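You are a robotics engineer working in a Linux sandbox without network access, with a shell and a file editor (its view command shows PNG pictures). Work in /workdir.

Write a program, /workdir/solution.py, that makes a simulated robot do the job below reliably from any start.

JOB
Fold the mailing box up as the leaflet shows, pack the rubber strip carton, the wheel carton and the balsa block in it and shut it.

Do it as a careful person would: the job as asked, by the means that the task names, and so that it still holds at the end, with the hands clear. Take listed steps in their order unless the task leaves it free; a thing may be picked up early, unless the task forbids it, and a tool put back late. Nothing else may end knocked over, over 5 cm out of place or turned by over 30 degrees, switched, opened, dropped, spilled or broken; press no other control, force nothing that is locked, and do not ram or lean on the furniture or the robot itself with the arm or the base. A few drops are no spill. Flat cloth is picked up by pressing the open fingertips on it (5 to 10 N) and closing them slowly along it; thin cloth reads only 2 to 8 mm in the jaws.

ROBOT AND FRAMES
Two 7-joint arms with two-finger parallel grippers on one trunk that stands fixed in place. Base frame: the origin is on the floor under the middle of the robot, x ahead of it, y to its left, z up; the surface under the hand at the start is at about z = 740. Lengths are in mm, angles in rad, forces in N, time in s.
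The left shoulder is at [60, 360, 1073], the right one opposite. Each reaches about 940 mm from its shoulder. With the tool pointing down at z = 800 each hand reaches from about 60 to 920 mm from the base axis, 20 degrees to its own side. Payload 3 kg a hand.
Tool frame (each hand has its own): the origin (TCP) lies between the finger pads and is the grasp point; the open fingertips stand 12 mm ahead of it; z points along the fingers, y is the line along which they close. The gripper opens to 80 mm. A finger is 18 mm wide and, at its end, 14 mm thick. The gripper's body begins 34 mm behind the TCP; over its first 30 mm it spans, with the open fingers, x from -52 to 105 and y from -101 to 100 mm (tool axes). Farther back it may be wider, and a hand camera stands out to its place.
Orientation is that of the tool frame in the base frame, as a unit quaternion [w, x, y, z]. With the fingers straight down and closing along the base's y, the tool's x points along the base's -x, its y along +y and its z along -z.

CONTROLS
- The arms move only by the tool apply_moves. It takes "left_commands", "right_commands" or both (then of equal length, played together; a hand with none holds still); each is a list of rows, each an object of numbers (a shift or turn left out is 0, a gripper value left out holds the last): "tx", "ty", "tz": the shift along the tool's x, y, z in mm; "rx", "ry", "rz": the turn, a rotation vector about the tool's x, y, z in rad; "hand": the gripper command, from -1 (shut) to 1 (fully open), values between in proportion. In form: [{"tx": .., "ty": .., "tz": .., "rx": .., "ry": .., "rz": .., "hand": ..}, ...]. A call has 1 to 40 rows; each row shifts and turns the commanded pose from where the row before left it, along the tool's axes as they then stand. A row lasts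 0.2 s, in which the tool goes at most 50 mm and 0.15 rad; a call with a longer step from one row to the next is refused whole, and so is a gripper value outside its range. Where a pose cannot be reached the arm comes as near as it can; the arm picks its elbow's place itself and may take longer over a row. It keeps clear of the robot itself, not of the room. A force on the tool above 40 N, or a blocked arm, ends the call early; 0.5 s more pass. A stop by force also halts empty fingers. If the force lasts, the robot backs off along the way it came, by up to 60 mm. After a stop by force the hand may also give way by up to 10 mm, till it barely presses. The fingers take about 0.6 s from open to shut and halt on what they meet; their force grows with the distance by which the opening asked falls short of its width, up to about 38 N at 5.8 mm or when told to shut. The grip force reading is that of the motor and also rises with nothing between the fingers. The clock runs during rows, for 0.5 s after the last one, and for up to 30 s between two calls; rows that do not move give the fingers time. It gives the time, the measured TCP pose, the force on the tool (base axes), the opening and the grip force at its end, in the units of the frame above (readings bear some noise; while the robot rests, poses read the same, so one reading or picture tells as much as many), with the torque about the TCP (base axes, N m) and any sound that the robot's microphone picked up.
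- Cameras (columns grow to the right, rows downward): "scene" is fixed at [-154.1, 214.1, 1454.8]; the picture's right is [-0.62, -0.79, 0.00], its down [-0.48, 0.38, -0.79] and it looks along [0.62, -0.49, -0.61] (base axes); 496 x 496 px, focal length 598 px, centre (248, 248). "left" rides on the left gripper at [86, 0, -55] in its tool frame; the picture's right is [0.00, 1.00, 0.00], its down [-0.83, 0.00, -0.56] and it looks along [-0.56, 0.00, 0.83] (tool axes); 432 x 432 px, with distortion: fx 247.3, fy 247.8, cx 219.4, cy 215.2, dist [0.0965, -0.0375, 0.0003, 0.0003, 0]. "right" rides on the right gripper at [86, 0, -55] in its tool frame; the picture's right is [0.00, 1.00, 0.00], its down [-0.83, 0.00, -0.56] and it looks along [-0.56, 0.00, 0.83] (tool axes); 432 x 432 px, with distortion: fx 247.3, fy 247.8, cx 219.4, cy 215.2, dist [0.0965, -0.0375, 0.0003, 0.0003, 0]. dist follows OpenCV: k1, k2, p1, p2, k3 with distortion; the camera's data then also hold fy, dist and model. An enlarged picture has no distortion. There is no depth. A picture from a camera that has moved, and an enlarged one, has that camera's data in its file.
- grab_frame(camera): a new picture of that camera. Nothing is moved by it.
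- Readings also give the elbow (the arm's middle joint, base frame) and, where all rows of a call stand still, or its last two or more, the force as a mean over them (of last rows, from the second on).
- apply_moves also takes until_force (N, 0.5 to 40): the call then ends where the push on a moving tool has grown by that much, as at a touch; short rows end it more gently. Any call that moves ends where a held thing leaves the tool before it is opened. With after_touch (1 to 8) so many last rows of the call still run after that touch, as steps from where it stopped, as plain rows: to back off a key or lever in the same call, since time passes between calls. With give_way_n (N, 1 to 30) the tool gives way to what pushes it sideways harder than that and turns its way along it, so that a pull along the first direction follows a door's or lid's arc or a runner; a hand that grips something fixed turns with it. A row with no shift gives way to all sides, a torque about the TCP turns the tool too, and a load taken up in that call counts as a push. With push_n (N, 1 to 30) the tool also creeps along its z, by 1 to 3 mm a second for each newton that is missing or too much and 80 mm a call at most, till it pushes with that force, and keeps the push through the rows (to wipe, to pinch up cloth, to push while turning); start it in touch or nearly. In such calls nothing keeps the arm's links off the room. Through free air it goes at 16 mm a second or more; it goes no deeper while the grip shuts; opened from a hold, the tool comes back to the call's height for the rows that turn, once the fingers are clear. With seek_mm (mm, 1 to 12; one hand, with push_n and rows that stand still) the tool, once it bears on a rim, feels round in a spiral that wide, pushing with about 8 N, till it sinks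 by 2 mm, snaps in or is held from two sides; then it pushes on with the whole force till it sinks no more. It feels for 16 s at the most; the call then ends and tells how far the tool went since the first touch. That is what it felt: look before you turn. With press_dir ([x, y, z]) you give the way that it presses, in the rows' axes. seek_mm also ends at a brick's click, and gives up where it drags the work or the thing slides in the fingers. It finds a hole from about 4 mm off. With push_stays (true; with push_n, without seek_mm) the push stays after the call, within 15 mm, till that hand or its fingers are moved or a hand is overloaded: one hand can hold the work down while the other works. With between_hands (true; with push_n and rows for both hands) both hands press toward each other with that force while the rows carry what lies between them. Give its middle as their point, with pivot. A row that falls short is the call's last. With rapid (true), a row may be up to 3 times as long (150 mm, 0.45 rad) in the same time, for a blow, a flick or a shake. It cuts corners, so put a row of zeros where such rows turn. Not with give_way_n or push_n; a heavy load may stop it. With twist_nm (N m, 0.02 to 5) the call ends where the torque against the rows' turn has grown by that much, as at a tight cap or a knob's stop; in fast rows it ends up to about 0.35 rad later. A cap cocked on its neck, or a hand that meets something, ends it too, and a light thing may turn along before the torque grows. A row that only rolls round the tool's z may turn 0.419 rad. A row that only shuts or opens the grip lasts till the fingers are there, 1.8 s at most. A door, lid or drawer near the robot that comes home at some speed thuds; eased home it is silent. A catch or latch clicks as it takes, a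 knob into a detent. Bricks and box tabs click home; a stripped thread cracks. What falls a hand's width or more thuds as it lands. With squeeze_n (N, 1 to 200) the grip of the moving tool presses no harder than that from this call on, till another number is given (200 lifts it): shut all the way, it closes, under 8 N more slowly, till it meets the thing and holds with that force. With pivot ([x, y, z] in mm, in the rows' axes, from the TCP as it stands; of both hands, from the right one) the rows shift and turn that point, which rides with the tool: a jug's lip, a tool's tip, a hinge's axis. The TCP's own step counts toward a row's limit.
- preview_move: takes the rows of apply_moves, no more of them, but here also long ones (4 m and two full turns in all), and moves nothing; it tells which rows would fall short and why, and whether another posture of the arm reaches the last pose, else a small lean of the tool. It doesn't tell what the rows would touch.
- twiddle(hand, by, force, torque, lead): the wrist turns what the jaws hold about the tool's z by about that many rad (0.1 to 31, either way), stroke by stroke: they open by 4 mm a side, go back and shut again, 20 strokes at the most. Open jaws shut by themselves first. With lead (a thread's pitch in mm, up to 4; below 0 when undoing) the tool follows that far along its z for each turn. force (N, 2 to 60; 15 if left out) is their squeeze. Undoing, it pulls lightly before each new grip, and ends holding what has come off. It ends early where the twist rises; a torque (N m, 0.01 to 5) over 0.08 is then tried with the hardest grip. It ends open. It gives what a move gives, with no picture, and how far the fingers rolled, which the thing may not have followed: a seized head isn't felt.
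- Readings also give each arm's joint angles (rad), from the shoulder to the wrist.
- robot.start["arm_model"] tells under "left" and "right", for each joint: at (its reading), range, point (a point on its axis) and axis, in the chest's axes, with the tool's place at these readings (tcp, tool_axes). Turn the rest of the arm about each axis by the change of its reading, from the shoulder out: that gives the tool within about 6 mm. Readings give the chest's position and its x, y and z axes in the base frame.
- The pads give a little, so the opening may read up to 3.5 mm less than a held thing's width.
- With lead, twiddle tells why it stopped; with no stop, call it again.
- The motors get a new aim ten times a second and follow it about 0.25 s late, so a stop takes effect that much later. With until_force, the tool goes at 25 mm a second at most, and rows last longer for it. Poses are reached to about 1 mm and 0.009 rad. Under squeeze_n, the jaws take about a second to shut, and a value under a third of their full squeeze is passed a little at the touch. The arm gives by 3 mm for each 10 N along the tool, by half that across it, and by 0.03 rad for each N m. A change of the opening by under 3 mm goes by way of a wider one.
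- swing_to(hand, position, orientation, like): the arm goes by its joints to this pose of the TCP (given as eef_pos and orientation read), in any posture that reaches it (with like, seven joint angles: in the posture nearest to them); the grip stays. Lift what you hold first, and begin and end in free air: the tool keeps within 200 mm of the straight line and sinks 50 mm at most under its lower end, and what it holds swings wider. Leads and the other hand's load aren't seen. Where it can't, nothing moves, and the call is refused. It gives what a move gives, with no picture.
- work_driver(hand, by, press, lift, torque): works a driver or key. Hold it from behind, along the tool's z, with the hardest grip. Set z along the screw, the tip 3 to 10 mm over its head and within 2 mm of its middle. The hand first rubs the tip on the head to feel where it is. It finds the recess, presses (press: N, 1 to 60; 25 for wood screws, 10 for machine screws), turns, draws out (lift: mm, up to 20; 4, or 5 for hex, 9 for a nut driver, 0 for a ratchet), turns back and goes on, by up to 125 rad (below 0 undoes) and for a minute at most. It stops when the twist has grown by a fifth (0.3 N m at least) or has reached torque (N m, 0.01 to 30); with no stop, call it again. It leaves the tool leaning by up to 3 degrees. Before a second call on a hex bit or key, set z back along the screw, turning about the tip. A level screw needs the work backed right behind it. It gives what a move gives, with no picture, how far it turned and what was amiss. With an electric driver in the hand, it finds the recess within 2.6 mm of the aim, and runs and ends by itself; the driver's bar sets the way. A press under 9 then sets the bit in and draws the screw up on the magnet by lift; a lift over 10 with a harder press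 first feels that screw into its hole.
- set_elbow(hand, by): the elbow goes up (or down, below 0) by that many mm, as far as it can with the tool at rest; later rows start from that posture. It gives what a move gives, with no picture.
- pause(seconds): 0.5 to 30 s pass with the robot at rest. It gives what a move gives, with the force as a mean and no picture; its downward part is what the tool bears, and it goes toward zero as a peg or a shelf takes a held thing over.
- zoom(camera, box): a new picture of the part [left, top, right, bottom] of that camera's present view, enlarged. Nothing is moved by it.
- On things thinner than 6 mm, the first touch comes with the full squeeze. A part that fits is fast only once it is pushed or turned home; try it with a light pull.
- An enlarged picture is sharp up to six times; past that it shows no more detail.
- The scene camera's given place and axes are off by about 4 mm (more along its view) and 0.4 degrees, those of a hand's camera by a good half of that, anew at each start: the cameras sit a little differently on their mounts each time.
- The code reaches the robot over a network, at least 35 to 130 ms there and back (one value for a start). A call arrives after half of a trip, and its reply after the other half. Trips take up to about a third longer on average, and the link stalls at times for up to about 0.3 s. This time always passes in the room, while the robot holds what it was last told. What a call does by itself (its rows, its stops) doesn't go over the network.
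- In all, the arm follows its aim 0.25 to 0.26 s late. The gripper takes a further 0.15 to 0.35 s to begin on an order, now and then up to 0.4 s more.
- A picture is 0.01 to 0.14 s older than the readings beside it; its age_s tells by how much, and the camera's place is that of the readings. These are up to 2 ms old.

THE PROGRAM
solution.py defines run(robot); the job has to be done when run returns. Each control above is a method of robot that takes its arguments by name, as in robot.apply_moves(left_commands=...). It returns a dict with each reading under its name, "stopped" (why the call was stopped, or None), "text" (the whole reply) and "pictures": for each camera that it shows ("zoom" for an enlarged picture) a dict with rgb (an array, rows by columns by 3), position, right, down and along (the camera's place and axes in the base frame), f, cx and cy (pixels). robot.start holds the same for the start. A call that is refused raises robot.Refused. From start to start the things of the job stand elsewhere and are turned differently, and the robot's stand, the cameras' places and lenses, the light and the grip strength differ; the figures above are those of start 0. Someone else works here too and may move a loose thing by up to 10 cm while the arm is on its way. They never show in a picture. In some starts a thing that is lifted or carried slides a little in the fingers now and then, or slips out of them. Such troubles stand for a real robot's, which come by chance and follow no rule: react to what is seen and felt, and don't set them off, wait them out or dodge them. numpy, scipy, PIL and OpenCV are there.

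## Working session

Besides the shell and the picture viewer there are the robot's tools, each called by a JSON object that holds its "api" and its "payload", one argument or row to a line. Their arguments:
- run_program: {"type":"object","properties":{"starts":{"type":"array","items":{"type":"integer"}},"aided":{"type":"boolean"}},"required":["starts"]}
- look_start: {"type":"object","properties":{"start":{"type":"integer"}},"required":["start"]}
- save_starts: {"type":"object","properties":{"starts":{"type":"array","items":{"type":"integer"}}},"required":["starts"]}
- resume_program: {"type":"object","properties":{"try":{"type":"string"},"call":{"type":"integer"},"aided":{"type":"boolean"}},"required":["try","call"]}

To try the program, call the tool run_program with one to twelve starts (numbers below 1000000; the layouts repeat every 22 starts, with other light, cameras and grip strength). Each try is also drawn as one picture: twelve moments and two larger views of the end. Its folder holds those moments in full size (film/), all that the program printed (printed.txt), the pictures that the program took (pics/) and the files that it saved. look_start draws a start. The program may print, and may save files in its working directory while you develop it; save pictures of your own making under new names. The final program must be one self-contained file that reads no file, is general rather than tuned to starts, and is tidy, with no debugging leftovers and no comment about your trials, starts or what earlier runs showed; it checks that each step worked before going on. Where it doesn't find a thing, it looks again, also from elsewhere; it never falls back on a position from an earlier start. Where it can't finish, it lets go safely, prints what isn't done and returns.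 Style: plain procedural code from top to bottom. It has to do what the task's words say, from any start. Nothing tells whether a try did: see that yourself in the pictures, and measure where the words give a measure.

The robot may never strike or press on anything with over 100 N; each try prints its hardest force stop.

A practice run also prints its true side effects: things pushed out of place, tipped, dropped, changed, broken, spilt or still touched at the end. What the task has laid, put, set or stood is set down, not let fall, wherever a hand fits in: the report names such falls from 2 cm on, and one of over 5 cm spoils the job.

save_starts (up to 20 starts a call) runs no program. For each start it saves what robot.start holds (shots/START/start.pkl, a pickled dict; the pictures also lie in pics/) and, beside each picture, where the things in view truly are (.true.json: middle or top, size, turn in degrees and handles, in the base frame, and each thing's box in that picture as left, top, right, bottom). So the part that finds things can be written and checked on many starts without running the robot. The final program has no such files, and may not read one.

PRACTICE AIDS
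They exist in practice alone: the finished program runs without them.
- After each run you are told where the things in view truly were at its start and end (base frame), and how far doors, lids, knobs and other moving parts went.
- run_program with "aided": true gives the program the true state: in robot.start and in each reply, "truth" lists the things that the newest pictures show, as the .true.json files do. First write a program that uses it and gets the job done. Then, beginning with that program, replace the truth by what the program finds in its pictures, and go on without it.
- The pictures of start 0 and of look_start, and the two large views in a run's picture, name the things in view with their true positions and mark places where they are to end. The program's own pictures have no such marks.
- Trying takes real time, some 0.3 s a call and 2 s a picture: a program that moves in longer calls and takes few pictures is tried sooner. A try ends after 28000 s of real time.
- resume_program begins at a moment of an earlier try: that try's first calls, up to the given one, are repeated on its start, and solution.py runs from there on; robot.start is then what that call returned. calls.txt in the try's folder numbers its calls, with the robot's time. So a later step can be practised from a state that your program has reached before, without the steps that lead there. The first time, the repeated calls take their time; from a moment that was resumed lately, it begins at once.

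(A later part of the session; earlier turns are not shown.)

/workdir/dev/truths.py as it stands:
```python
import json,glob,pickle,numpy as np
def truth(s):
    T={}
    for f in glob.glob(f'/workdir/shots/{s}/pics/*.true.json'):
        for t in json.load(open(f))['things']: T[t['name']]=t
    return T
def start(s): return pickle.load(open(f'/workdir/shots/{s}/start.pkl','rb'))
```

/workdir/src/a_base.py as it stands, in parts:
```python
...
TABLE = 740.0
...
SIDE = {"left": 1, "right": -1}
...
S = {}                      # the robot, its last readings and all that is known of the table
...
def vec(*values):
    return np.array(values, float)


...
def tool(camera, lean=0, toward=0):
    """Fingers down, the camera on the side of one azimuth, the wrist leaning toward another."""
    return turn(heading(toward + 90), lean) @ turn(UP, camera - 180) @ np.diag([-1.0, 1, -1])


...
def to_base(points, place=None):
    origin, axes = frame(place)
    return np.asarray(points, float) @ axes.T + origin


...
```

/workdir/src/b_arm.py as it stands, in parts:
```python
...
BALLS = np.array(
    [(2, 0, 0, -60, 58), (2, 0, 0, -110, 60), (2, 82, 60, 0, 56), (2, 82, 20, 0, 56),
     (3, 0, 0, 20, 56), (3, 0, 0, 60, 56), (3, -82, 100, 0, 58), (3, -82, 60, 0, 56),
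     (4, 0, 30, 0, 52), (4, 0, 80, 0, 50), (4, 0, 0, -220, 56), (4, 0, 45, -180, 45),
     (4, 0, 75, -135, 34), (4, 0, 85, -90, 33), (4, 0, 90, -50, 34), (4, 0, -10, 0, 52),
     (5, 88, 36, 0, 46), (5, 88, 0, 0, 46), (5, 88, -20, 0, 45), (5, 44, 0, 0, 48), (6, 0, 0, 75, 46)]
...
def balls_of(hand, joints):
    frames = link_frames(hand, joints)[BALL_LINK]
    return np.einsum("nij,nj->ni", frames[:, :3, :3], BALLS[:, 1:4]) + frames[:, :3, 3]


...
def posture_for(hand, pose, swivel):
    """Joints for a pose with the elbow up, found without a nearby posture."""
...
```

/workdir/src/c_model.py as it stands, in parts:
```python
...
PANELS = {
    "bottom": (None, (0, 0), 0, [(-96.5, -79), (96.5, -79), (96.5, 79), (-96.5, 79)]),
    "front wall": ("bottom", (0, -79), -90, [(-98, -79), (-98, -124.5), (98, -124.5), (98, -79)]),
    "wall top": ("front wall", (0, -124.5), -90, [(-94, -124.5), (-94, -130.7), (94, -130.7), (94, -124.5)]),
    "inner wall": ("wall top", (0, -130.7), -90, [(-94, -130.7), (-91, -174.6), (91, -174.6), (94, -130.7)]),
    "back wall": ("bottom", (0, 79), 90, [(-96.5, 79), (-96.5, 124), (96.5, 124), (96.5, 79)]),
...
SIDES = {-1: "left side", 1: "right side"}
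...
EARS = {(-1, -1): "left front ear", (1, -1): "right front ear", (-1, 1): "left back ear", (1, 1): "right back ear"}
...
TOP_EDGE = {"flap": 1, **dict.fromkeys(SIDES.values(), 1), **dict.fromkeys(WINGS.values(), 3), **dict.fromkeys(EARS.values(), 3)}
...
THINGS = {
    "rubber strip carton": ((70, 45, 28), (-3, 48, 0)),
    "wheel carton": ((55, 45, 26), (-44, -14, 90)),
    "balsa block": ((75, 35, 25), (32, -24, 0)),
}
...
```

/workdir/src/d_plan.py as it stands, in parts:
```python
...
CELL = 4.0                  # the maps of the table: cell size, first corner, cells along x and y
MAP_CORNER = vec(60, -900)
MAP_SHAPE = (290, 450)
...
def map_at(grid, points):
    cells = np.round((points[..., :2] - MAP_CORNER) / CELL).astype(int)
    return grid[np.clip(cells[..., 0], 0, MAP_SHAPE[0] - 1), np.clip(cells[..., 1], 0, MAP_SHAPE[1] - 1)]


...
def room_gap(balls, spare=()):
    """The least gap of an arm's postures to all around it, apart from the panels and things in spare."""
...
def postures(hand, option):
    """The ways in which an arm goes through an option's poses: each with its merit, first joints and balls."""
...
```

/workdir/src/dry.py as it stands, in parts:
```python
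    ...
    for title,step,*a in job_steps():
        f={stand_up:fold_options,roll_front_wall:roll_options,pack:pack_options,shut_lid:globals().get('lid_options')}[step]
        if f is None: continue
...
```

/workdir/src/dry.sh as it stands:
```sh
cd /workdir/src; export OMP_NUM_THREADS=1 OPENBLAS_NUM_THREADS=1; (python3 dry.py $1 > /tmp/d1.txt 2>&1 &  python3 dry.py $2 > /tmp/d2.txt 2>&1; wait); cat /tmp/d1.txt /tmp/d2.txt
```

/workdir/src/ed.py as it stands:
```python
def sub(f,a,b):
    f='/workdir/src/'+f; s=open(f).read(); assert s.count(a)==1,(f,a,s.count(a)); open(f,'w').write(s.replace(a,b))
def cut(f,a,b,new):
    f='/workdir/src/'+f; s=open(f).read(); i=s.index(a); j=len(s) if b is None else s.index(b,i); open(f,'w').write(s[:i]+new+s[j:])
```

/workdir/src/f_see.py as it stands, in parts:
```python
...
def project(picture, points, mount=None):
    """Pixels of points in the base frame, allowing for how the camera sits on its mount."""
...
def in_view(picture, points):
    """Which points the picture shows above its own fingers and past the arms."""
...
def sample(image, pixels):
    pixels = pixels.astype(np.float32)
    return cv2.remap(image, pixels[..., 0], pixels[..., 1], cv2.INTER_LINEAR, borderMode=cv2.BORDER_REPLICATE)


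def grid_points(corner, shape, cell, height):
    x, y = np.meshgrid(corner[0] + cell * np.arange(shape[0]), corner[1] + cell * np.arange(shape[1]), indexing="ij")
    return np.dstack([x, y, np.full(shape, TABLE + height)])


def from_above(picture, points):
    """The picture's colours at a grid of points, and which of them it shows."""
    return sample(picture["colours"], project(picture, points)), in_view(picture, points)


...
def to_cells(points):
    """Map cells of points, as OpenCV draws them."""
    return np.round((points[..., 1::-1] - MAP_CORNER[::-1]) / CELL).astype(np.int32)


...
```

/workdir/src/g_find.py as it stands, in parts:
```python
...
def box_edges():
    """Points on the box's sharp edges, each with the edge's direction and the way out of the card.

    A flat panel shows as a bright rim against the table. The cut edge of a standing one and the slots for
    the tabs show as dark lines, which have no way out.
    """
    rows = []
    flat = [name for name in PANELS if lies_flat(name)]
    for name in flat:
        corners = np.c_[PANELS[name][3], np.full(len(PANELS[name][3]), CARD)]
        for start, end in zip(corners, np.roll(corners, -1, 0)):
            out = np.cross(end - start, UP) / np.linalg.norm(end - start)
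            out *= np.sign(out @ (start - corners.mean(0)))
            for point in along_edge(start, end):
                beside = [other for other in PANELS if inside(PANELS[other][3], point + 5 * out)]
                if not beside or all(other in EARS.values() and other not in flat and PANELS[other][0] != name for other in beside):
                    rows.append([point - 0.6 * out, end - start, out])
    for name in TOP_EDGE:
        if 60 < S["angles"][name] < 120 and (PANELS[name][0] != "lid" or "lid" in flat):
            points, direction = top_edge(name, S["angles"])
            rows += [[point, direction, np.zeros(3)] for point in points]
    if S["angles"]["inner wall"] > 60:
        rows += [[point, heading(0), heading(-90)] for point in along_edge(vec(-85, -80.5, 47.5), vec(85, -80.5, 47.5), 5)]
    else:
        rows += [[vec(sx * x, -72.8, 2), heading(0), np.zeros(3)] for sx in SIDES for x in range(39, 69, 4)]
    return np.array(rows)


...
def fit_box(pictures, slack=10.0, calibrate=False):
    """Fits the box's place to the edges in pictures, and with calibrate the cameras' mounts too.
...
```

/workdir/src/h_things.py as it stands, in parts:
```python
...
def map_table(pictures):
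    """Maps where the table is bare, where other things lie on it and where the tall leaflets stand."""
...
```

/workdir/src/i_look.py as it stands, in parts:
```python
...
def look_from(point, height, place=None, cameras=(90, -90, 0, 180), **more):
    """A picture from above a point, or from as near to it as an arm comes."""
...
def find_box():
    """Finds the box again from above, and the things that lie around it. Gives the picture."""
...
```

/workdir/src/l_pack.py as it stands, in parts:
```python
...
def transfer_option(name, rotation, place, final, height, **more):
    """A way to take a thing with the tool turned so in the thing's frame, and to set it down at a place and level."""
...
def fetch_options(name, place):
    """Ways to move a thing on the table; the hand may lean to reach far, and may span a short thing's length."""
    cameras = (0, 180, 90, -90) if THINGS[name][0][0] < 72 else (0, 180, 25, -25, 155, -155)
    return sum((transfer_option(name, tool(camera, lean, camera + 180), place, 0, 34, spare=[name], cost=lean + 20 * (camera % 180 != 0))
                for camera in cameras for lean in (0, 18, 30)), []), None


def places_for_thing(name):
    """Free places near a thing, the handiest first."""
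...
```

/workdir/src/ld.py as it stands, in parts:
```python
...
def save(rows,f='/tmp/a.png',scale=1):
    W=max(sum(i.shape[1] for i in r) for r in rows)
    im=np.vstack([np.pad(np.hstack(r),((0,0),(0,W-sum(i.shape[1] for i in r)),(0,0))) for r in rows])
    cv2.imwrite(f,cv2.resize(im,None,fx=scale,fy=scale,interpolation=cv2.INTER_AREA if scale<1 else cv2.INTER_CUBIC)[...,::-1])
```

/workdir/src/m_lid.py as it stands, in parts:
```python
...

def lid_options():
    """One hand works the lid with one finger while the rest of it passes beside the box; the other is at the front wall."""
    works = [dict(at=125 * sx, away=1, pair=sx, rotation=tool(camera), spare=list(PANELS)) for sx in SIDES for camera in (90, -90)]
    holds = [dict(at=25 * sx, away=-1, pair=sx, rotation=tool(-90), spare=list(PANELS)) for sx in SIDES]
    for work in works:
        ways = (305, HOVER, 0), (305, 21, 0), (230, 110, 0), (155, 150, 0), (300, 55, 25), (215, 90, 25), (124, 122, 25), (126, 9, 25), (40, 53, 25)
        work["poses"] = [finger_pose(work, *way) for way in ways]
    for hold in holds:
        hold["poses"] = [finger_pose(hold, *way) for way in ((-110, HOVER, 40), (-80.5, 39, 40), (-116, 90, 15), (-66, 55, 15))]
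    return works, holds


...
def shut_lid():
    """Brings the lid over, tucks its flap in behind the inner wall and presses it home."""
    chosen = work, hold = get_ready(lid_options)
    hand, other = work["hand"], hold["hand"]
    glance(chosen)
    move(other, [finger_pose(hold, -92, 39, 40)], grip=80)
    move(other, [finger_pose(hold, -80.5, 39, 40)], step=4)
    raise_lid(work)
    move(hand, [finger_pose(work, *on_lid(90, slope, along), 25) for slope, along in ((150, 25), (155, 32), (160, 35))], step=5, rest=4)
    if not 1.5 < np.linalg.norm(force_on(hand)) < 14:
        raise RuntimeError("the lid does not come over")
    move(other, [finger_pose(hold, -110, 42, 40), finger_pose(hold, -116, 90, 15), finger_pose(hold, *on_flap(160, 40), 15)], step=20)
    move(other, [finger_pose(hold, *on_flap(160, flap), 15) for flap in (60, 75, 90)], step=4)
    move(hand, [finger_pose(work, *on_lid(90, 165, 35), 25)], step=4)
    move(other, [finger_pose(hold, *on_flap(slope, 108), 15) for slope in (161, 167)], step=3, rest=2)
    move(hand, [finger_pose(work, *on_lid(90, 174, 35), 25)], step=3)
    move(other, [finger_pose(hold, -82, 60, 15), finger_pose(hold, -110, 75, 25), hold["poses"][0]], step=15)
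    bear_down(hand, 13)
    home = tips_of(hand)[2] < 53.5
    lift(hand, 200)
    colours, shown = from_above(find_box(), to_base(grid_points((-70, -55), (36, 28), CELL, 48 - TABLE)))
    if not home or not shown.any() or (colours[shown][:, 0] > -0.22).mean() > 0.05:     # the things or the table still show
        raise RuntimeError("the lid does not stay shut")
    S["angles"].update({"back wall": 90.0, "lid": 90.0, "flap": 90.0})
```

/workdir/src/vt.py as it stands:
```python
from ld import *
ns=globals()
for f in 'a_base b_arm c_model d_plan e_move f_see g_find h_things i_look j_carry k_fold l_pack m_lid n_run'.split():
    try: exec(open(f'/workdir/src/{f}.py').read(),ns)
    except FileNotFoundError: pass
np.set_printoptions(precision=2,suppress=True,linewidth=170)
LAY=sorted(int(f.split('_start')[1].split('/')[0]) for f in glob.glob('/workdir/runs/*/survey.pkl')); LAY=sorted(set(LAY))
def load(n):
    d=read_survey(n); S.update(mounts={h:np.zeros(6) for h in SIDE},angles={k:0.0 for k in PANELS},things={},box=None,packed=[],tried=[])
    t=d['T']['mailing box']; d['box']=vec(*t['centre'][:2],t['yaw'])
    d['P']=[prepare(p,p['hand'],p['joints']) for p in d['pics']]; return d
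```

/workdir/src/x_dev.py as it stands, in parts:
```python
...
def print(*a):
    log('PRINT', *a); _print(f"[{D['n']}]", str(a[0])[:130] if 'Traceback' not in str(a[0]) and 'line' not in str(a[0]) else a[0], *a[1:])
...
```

View /tmp/a.png

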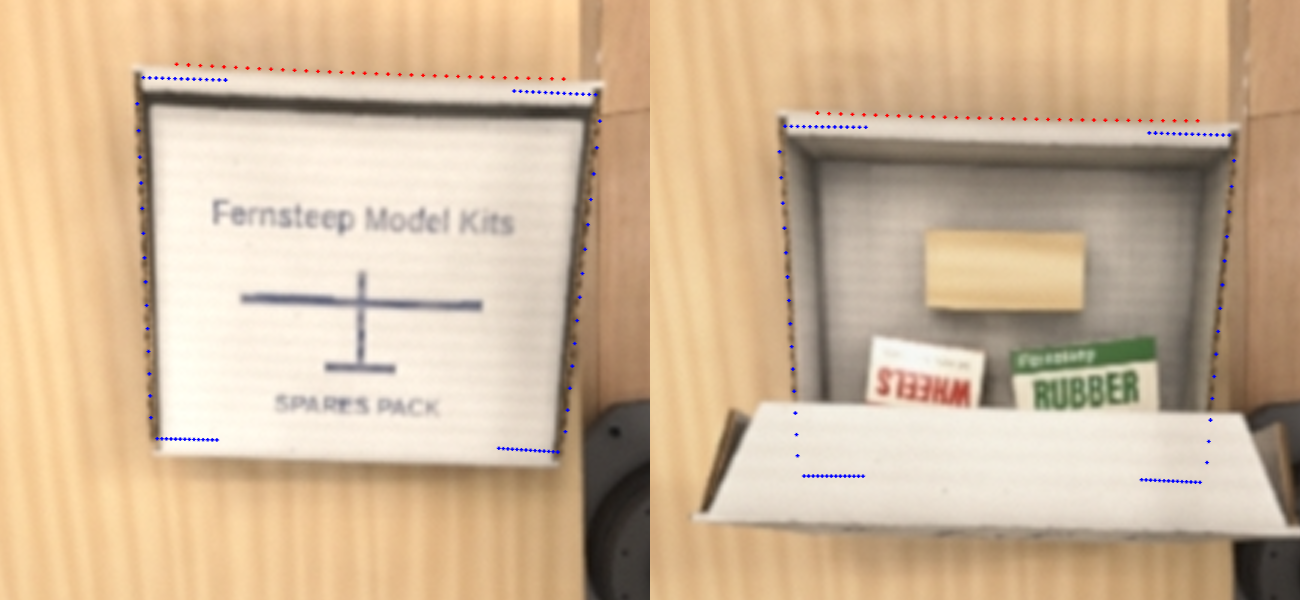

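```bash
cd /workdir/src; python3 - <<'P'
from ed import *
sub('g_find.py','''    for name in TOP_EDGE:
        if 60 < S["angles"][name] < 120 and (PANELS[name][0] != "lid" or "lid" in flat):''','''    covered = [ear for (_, sy), ear in EARS.items() if S["angles"]["inner wall" if sy < 0 else "lid"]]
    for name in TOP_EDGE:
        if 60 < S["angles"][name] < 120 and name not in covered and (PANELS[name][0] != "lid" or "lid" in flat):''')
sub('m_lid.py','''    colours, shown = from_above(find_box(), to_base''','''    picture = look_from(vec(0, 0), 420)
    fit_box([picture])
    colours, shown = from_above(picture, to_base''')
sub('dry.py',"globals().get('lid_options')","lid_options")
P
sh dry.sh "0 4 6 10 1 7 17" "2 3 5 8 9 11 13" | cut -c1-330
```

```text
== 0 [ 507. -232.   -5.] ls l90@62 r-90@-52 | 
    carry l -1 [ 435. -240.  -20.] rs r-90@-62 l90@52 | lfe r-180 l90@148 | rfe r-90 l90@148 | lbe l90 r-90@-60 | rbe l90 r-90@-60 | fw r0@25 l90@50 | ru | wh | ba | lw l90@243 r-90@168 | 
    carry l -1 [ 420. -270.   10.] rw r-90@181 l90@245 | cf l180@-58 r0@185 | sl l-90@125 r-90@25 | 14 s

== 4 [ 387. -299.    9.] rs l90@62 r-90@-52 | 
    carry r 1 [ 405. -300.  -10.] ls l90@62 r-90@-52 | lfe r-180 l90@148 | rfe r-90 l90@148 | lbe l90 r-90@-105 | rbe l90 r-90@-105 | fw r0@25 l90@50 | ru | 
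    fetch [ 345. -527.  -77.] [ 345. -527.  -32.] r-180@0 22.0 wh | ba | lw l90@243 r-90@168 | 
    carry l -1 [ 405. -315.   10.] rw r-90@181 l90@255 | cf l180@-58 r0@185 | 
    carry l -1 [ 405. -285.  -10.] sl l90@125 r-90@25 | 16 s

== 6 [ 459. -314.    6.] ls l90@62 r-90@-52 | rs r180@-62 l90@58 | lfe r0 l90@148 | rfe r-90 l90@148 | lbe l90 r-90@-105 | rbe l90 r-90@-105 | fw r180@5 l90@50 | ru | 
    fetch [ 324. -628. -174.] [ 354. -598. -174.] r0@0 18.0 wh | ba | lw l90@243 r-90@168 | rw l90@243 r-90@168 | cf l180@-58 r0@185 | sl l-90@-125 r-90@-25 | 11 s

== 10 [ 545. -247.    6.] ls l90@62 r-90@-52 | 
    carry l -1 [ 435. -255.   20.] rs l90@62 r-90@-52 | lfe r0 l90@148 | rfe r-90 l90@148 | lbe l90 r-90@-105 | rbe l90 r-90@-105 | fw r180@5 l90@50 | ru | wh | ba | lw l90@243 r-90@168 | rw r-90@181 l90@245 | cf l180@-58 r0@185 | sl l-90@-125 r-90@-25 | 11 s

== 1 [621.  83.  15.] ls r-90@-62 l90@52 | rs l180@62 r-90@-58 | lfe r-90 l90@148 | rfe r180 l90@148 | lbe l90 r-90@-105 | rbe l180 r-90@-105 | fw r180@-5 l90@50 | 
    fetch [818. -62.  15.] [728. -92.  15.] r0@0 18.0 ru | 
    fetch [ 897. -212.  -26.] [ 732. -107.  -26.] r0@0 30.0 wh | ba | 
    carry l -1 [600.   0.  30.] lw r-90@181 l90@255 | rw l90@243 r-90@168 | cf l0@58 r180@185 | sl l90@125 r-90@25 | 14 s

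== 7 [571.  80.  27.] ls r-90@-62 l90@52 | rs l90@62 r-90@-52 | lfe r-90 l90@148 | rfe r180 l90@148 | lbe l90 r-90@-105 | rbe l90 r-90@-105 | fw r180@-5 l90@50 | ru | 
    fetch [846. -42. 134.] [666. -57. 134.] r-90@0 50.0 wh | ba | lw r-90@181 l90@245 | 
    carry l -1 [615. -15.  30.] rw l90@243 r-90@168 | cf l0@58 r180@185 | sl l90@125 r-90@25 | 15 s

== 17 [615. 152.  84.] ls r90@62 l-90@-52 | rs l90@62 r-90@-52 | lfe l90 r90@245 | rfe l0 r90@245 | lbe r0 l90@-105 | rbe l90 r90@245 | 
    carry l -1 [525. 120.   0.] fw r180@-5 l90@50 | 
    FAIL pack the rubber strip carton [898. 109. 123.] wh | 
    fetch [818. -98. -44.] [ 743. -128.  -44.] r0@0 18.0 ba | lw r-90@181 l90@245 | 
    carry l -1 [540.  60.  30.] rw l90@243 r-90@168 | cf l0@58 r180@185 | sl l90@125 r-90@25 | 23 s

== 2 [524. 206.  15.] ls r-90@-62 l90@52 | rs l90@62 r-90@-52 | lfe r-90 l90@148 | rfe r180 l90@148 | lbe l90 r-90@-105 | rbe l90 r-90@-105 | fw r180@-5 l90@50 | 
    fetch [699. -30. 109.] [639. -60. 109.] r90@0 20.0 ru | wh | ba | 
    carry l -1 [495. -60.   0.] lw r-90@181 l90@245 | rw r-90@181 l90@245 | cf l180@-58 r0@185 | 
    carry l -1 [480. -15.   0.] sl l90@125 r-90@25 | 16 s

== 3 [547.  98.  34.] ls l90@62 r-90@-52 | rs l90@62 r-90@-52 | lfe r-90 l90@148 | rfe r180 l90@148 | lbe l90 r-90@-105 | rbe l90 r-90@-105 | fw r180@-25 l90@50 | ru | wh | ba | lw r-90@181 l90@255 | rw l90@243 r-90@168 | cf l0@58 r180@185 | sl l90@125 r-90@25 | 13 s

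== 5 [510. 196. -17.] ls r-90@-62 l90@52 | rs r180@-62 l90@58 | lfe r90 l90@148 | rfe r90 l90@148 | lbe l90 r-90@-105 | rbe l90 r-90@-105 | fw r180@5 l90@50 | ru | wh | ba | 
    carry l -1 [465. -90.   0.] lw r-90@181 l90@245 | rw r-90@181 l90@245 | cf l180@-58 r0@185 | 
    carry l -1 [465.   0.   0.] sl l90@125 r-90@25 | 17 s

== 8 [570. 191.  15.] ls r-90@-62 l90@52 | rs l90@62 r-90@-52 | lfe r-90 l90@148 | rfe r180 l90@148 | lbe l90 r-90@-105 | rbe l90 r-90@-105 | fw r0@-5 l90@50 | ru | wh | ba | 
    carry l -1 [510. -45.   0.] lw r-90@181 l90@245 | rw l90@243 r-90@168 | cf l180@-58 r0@185 | sl l90@125 r-90@25 | 13 s

== 9 [555. 170.  -6.] ls r-90@-62 l90@52 | 
    carry r -1 [435. 165. -30.] rs r-90@-62 l90@52 | lfe r90 l90@148 | rfe r90 l90@148 | lbe l90 r-90@-105 | rbe l90 r-90@-105 | fw r0@-5 l90@50 | ru | wh | ba | 
    carry l 1 [420. -30. -10.] lw r-90@181 l90@245 | rw r-90@181 l90@245 | cf l180@-58 r0@185 | sl l90@125 r-90@25 | 15 s

== 11 [481. 175.  -1.] ls r-90@-62 l90@52 | 
    carry r -1 [420. 165.  20.] rs l90@62 r-90@-52 | lfe r-90 l90@60 | rfe r-90 l90@60 | 
    carry l 1 [420. 195.   0.] lbe r-90 l90@245 | rbe l90 r-90@-105 | fw r0@-5 l90@50 | ru | wh | ba | 
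    carry l 1 [420. -75. -20.] lw r-90@181 l90@245 | 
    carry l -1 [ 420. -105.    0.] rw r-90@181 l90@245 | cf l180@-58 r0@185 | 
    carry l -1 [420. -30. -20.] sl l90@-125 r-90@-25 | 22 s

== 13 [544. 217.  75.] ls r-90@-62 l90@52 | rs l90@62 r-90@-52 | lfe r90 l90@148 | rfe l180 r-90@245 | lbe r0 l90@-105 | rbe l90 r-90@-60 | 
    carry l -1 [555. 120.  20.] fw r0@-5 l90@50 | 
    fetch [865. 116. 153.] [745. 131. 153.] l-180@0 18.0 ru | 
    fetch [782.  15.  27.] [692.   0.  27.] r0@0 18.0 wh | ba | lw r-90@181 l90@245 | 
    carry l -1 [600.  60.  40.] rw l90@243 r-90@168 | cf l0@58 r180@185 | sl l90@125 r-90@25 | 15 s
```

```bash
cd /workdir/src; python3 - <<'P'
import sys; sys.path.insert(0,'/workdir/dev')
from truths import *
import numpy as np
for n in list(range(22))+[23,29,35,39,61]:
    T=truth(n); o=[]
    for k in ('mailing box','rubber strip carton','wheel carton','balsa block'):
        t=T.get(k)
        o.append('?' if t is None else '%s %4d %4d %4d r%d'%(k[0],*t['centre'][:2],t['yaw'],min(np.hypot(t['centre'][0]-60,t['centre'][1]-s) for s in (360,-360))))
    print(n,' | '.join(o))
P
cat > /tmp/t.py <<'P'
import sys; sys.argv=['x']
exec(open('/workdir/src/vp.py').read())
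d=load(17); S['box']=d['box']
for name in THINGS:
    t=d['T'][name]; S['things'][name]=vec(*t['centre'][:2],t['yaw'])
map_table(d['P']); S['box']=vec(525,120,0); S['angles'].update({k:89 for k in [*SIDES.values(),*EARS.values(),'front wall','wall top','inner wall']})
name='rubber strip carton'; print(S['things']); PL=places_for_thing(name); print(np.array(PL))
for o in fetch_options(name,PL[0])[0]:
    print(np.round(o['rotation'][:,0],1),np.round(o['rotation'][:,2],2),{h:[len(postures(h,dict(o,poses=[p]))) for p in o['poses'][:3]] for h in SIDE},[round(np.linalg.norm(p - 207 * r[:, 2] - vec(60, 360, 1073))) for p,r in o['poses'][:2]])
P
python3 /tmp/t.py
```

```text
0 m  507 -232   -5 r464 | r  337 -560 -128 r341 | w  457 -584  -27 r455 | b  475 -472 -179 r429
1 m  621   83   15 r625 | r  818  -62   15 r814 | w  897 -212  -26 r849 | b  766 -232   70 r717
2 m  524  206   15 r488 | r  699  -30  109 r719 | w  518 -177  -87 r493 | b  470  -57  -93 r509
3 m  547   98   34 r553 | r  710 -109   88 r696 | w  553 -148 -106 r536 | b  416  -88 -142 r448
4 m  387 -299    9 r332 | r  518 -603  160 r518 | w  345 -527  -77 r330 | b  335 -656  127 r404
5 m  510  196  -17 r478 | r  663 -158   25 r635 | w  496 -127 -176 r494 | b  625  -51  170 r643
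6 m  459 -314    6 r401 | r  416 -618 -166 r439 | w  324 -628 -174 r376 | b  573 -593   42 r563
7 m  571   80   27 r582 | r  788  122  -59 r765 | w  846  -42  134 r847 | b  753 -106   84 r738
8 m  570  191   15 r537 | r  450 -222   86 r413 | w  640 -182 -121 r606 | b  498 -122 -174 r498
9 m  555  170   -6 r530 | r  435  -98  -69 r457 | w  573 -171  136 r546 | b  555  -82  163 r567
10 m  545 -247    6 r497 | r  636 -514 -114 r596 | w  530 -509   99 r493 | b  429 -513 -158 r399
11 m  481  175   -1 r459 | r  535  -68 -123 r557 | w  304  -21  162 r417 | b  542 -167   14 r519
12 m  489 -255   20 r441 | r  512 -609  177 r516 | w  618 -506   86 r576 | b  342 -562 -109 r346
13 m  544  217   75 r504 | r  865  116  153 r841 | w  782   15   27 r800 | b  706  -98   28 r697
14 m  584  175   35 r555 | r  860   87  169 r845 | w  805  -58  -33 r803 | b  741 -143  -84 r714
15 m  576  118   67 r569 | r  838  -14  171 r851 | w  832  123  -59 r807 | b  661 -175  -10 r628
16 m  522  160   37 r503 | r  836  184 -172 r795 | w  767   80  -11 r760 | b  729  -65 -156 r731
17 m  615  152   84 r592 | r  898  109  123 r874 | w  690  -63 -153 r696 | b  818  -98  -44 r802
18 m  481 -321  -12 r422 | r  644 -500   96 r600 | w  350 -562 -170 r353 | b  571 -578   75 r555
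19 m  595   86   78 r601 | r  860  123   51 r834 | w  892 -113 -139 r867 | b  807 -181   24 r768
20 m  564 -282    1 r510 | r  636 -536 -111 r602 | w  543 -567  154 r525 | b  398 -425  125 r344
21 m  531  131   30 r523 | r  876  113 -149 r852 | w  803  -33  125 r811 | b  746  -63  138 r747
23 m  621   83   15 r625 | r  818  -62   15 r814 | w  897 -212  -26 r849 | b  766 -232   70 r717
29 m  571   80   27 r582 | r  788  122  -59 r765 | w  846  -42  134 r847 | b  753 -106   84 r738
35 m  544  217   75 r504 | r  865  116  153 r841 | w  782   15   27 r800 | b  706  -98   28 r697
39 m  615  152   84 r592 | r  898  109  123 r874 | w  690  -63 -153 r696 | b  818  -98  -44 r802
61 m  615  152   84 r592 | r  898  109  123 r874 | w  690  -63 -153 r696 | b  818  -98  -44 r802
{'rubber strip carton': array([898., 109., 123.]), 'wheel carton': array([ 690.,  -63., -153.]), 'balsa block': array([818., -98., -44.])}
[[733. 109. 123.]
 [733. 109. 168.]
 [733. 109.  78.]
 [718. 154. 123.]
 [718. 154. 168.]
 [718. 154.  78.]
 [718.  64. 123.]
 [718.  64. 168.]
 [718.  64.  78.]
 [763. 139. 123.]
 [763. 139.  78.]
 [763. 139. 168.]
 [688. 109. 123.]
 [688. 109. 168.]
 [688. 109.  78.]]
[1. 0. 0.] [ 0.  0. -1.] {'left': [0, 0, 0], 'right': [0, 0, 0]} [875, 881]
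[1.  0.  0.3] [ 0.31 -0.   -0.95] {'left': [0, 0, 0], 'right': [0, 0, 0]} [928, 935]
[0.9 0.  0.5] [ 0.5  -0.   -0.87] {'left': [0, 0, 0], 'right': [0, 0, 0]} [961, 970]
[-1.  0.  0.] [ 0.  0. -1.] {'left': [0, 0, 0], 'right': [0, 0, 0]} [875, 881]
[-1.  -0.   0.3] [-0.31  0.   -0.95] {'left': [0, 0, 0], 'right': [0, 0, 0]} [824, 832]
[-0.9 -0.   0.5] [-0.5   0.   -0.87] {'left': [0, 0, 0], 'right': [0, 0, 0]} [794, 805]
[-0.  1.  0.] [ 0.  0. -1.] {'left': [0, 0, 0], 'right': [0, 0, 0]} [875, 881]
[-0.   1.   0.3] [ 0.    0.31 -0.95] {'left': [0, 0, 0], 'right': [0, 0, 0]} [920, 927]
[-0.   0.9  0.5] [ 0.    0.5  -0.87] {'left': [0, 0, 0], 'right': [0, 0, 0]} [949, 959]
[ 0. -1.  0.] [ 0.  0. -1.] {'left': [0, 0, 0], 'right': [0, 0, 0]} [875, 881]
[ 0.  -1.   0.3] [-0.   -0.31 -0.95] {'left': [0, 0, 0], 'right': [0, 0, 0]} [833, 840]
[ 0.  -0.9  0.5] [-0.   -0.5  -0.87] {'left': [0, 0, 0], 'right': [0, 0, 0]} [808, 819]
```

```bash
cd /workdir/src; python3 - <<'P'
from ed import *
sub('l_pack.py','''(0, 180, 90, -90) if THINGS[name][0][0] < 72 else (0, 180, 25, -25, 155, -155)''','''[0, 180, 25, -25, 155, -155] + [90, -90] * (THINGS[name][0][0] < 72)''')
sub('l_pack.py','(0, 18, 30)','(0, 18, 30, 40)')
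P
python3 /tmp/t.py | grep -v "left': \[0, 0, 0\]"| tail -5; python3 dry.py 17 | tail -8| cut -c1-200; ./mkd
```

```text
 [763. 139. 168.]
 [688. 109. 123.]
 [688. 109. 168.]
 [688. 109.  78.]]
[ 0.  -0.8  0.6] [-0.   -0.64 -0.77] {'left': [4, 0, 0], 'right': [0, 0, 0]} [791, 805]

== 17 [615. 152.  84.] ls r90@62 l-90@-52 | rs l90@62 r-90@-52 | lfe l90 r90@245 | rfe l0 r90@245 | lbe r0 l90@-105 | rbe l90 r90@245 | 
    carry l -1 [525. 120.   0.] fw r180@-5 l90@50 | 
    FAIL pack the rubber strip carton [898. 109. 123.] wh | 
    fetch [818. -98. -44.] [ 743. -128.  -44.] r0@0 18.0 ba | lw r-90@181 l90@245 | 
    carry l -1 [540.  60.  30.] rw l90@243 r-90@168 | cf l0@58 r180@185 | sl l90@125 r-90@25 | 28 s
```

```bash
cd /workdir/src; cat >> /tmp/t.py <<'P'
print('----')
for cam in (180,155,-155,-90):
  for lean in (30,40):
    o=transfer_option(name, tool(cam, lean, cam + 180), PL[0], 0, 34, spare=[name])[0]; p=o['poses'][1]
    for sw in (15,55):
        j,ok=posture_for('left',p,sw); b=balls_of('left',j)
        print(cam,lean,sw,ok,j,round(np.linalg.norm(p[0] - 207 * p[1][:, 2] - vec(60, 360, 1073))),'room %.0f'%room_gap(b[None],[name]),[round((np.hypot(map_at(a,b),np.maximum(b[:,2]-TABLE-h,0))-BALLS[:,4]).min()) for h,a in S['clutter']])
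P
python3 /tmp/t.py | sed -n '/----/,$p'
```

```text
----
180 30 15 False [ 0.29  1.72  2.86  0.25 -2.86  1.14  2.07] 805 room 20 [148, 155, 20]
180 30 55 False [ 0.29  1.72  2.86  0.25 -2.86  1.14  2.07] 805 room 20 [148, 155, 20]
180 40 15 True [0.14 1.51 0.27 0.58 0.45 0.64 1.94] 788 room -25 [0, 3, -25]
180 40 55 False [-0.05  1.64  0.9   0.58 -0.4   0.64  2.07] 788 room -25 [4, 6, -25]
155 30 15 False [-0.68 -1.55  1.36  0.1   0.87  3.12 -0.94] 845 room 120 [257, 240, 511]
155 30 55 False [-2.86 -0.98  0.91  0.1   1.63 -0.57 -0.85] 845 room 159 [346, 302, 293]
155 40 15 False [ 0.12  1.69  1.61  0.14 -0.92  1.21  1.66] 840 room -29 [86, 78, -29]
155 40 55 False [-0.14  1.72  1.87  0.65 -1.26  1.13  1.85] 840 room 1 [159, 140, 1]
-155 30 15 True [ 0.16  1.43  0.26  0.72 -0.1   0.5  -3.49] 781 room -25 [6, 23, -25]
-155 30 55 True [-0.06  1.61  0.92  0.65 -1.    0.64 -3.24] 781 room -25 [6, 23, -25]
-155 40 15 False [0.18 1.36 0.21 0.92 0.25 0.21 2.07] 755 room -25 [17, 29, -25]
-155 40 55 True [-0.16  1.6   0.9   0.83 -1.1   0.38 -3.14] 755 room -25 [0, 24, -25]
-90 30 15 False [ 0.22  1.38  0.3   0.74 -0.92  0.86 -1.78] 819 room 4 [56, 70, 4]
-90 30 55 False [ 0.01  1.72  1.79  0.6  -2.41  1.27 -1.82] 819 room -18 [91, 97, -18]
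-90 40 15 False [ 0.31  1.55  0.3   0.46 -1.1   0.88 -1.71] 805 room 26 [60, 97, 26]
-90 40 55 False [ 0.04  1.72  1.75  0.61 -2.57  1.23 -1.73] 805 room 4 [100, 104, 4]
```

```bash
cd /workdir/src; cat vmap.py; cat > /tmp/t2.py <<'P'
import sys; sys.argv=['x']
exec(open('/workdir/src/vp.py').read())
d=load(17); S['box']=d['box']
for name in THINGS:
    t=d['T'][name]; S['things'][name]=vec(*t['centre'][:2],t['yaw'])
map_table(d['P']); pts=grid_points(MAP_CORNER,MAP_SHAPE,CELL,0)
rgb=np.zeros((*MAP_SHAPE,3)); w=np.zeros(MAP_SHAPE)
for P in d['P']:
    sh=in_view(P,pts)*(500/np.linalg.norm(pts-P['position'],axis=-1))**4; rgb+=sample(P['rgb'],project(P,pts))*sh[...,None]; w+=sh
im=(rgb/np.maximum(w,1e-9)[...,None]).astype(np.uint8); im=cv2.resize(im,None,fx=2,fy=2)
for (h,a),c in zip(S['clutter'],((0,0,255),(0,255,0),(255,0,0))):
    cv2.drawContours(im,cv2.findContours(cv2.resize((a==0).astype(np.uint8),None,fx=2,fy=2),cv2.RETR_LIST,cv2.CHAIN_APPROX_NONE)[0],-1,c,1)
t=d['T']['box leaflet']; print(t)
c=to_base(vec((1,1,0),(1,-1,0),(-1,-1,0),(-1,1,0))*t['size']/2,(*t['centre'][:2],t['yaw'])); cv2.polylines(im,[2*to_cells(c)],True,(255,0,255),1)
o=transfer_option('rubber strip carton', tool(-155, 30, 25), vec(733,109,123), 0, 34)[0]; j,ok=posture_for('left',o['poses'][1],15); b=balls_of('left',j)
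for q,r in zip(b,BALLS[:,4]):
    if q[2]-r<TABLE+275: cv2.circle(im,tuple(2*to_cells(q)),int(r/2),(0,255,255),1)
print(np.c_[b[:21]-[0,0,740],BALLS[:21,4]].round())
save([[im[::-1,::-1]]])
P
python3 /tmp/t2.py | tail -23
```

```text
import sys,time; sys.path.insert(0,'/workdir/src')
exec(open('/workdir/src/vt.py').read())
sys.path.insert(0,'/workdir/dev'); from truths import truth; ims=[]
for n in LAY:
    d=load(n); S['box']=d['box']; fit_box(d['P'][2:],True); t0=time.time()
    for name in THINGS:
        t=d['T'][name]; S['things'][name]=vec(*t['centre'][:2],t['yaw'])
    map_table(d['P'])
    pts=grid_points(MAP_CORNER,MAP_SHAPE,CELL,0)
    acc=np.zeros(MAP_SHAPE+(3,)); w=np.zeros(MAP_SHAPE)
    for p in d['P']:
        k=in_view(p,pts)*(500/np.linalg.norm(pts-p['position'],axis=-1))**8; acc+=k[...,None]*sample(p['rgb'],project(p,pts)); w+=k
    im=(acc/np.maximum(w,1e-9)[...,None]).astype(np.uint8).copy()
    for m,c in ((S['table']>0,(0,255,0)),(S['clutter'][0][1]==0,(0,0,255)),(S['clutter'][1][1]==0,(255,0,0))):
        cv2.drawContours(im,cv2.findContours(m.astype(np.uint8),cv2.RETR_LIST,cv2.CHAIN_APPROX_NONE)[0],-1,c,1)
    t=d['T'].get('box leaflet') or truth(n).get('box leaflet') or dict(centre=[0,0],size=[1,1,1],yaw=0); cv2.polylines(im,[to_cells(to_base(vec((1,1,0),(1,-1,0),(-1,-1,0),(-1,1,0))*t['size']/2,(*t['centre'][:2],t['yaw'])))],True,(255,255,0))
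    ims.append(im[:250][::-1,::-1]); print(n,round(time.time()-t0,1),end='; ')
save([ims[i:i+4] for i in range(0,13,4)])Traceback (most recent call last):
  File "/tmp/t2.py", line 13, in <module>
    t=d['T']['box leaflet']; print(t)
      ~~~~~~^^^^^^^^^^^^^^^
KeyError: 'box leaflet'
```

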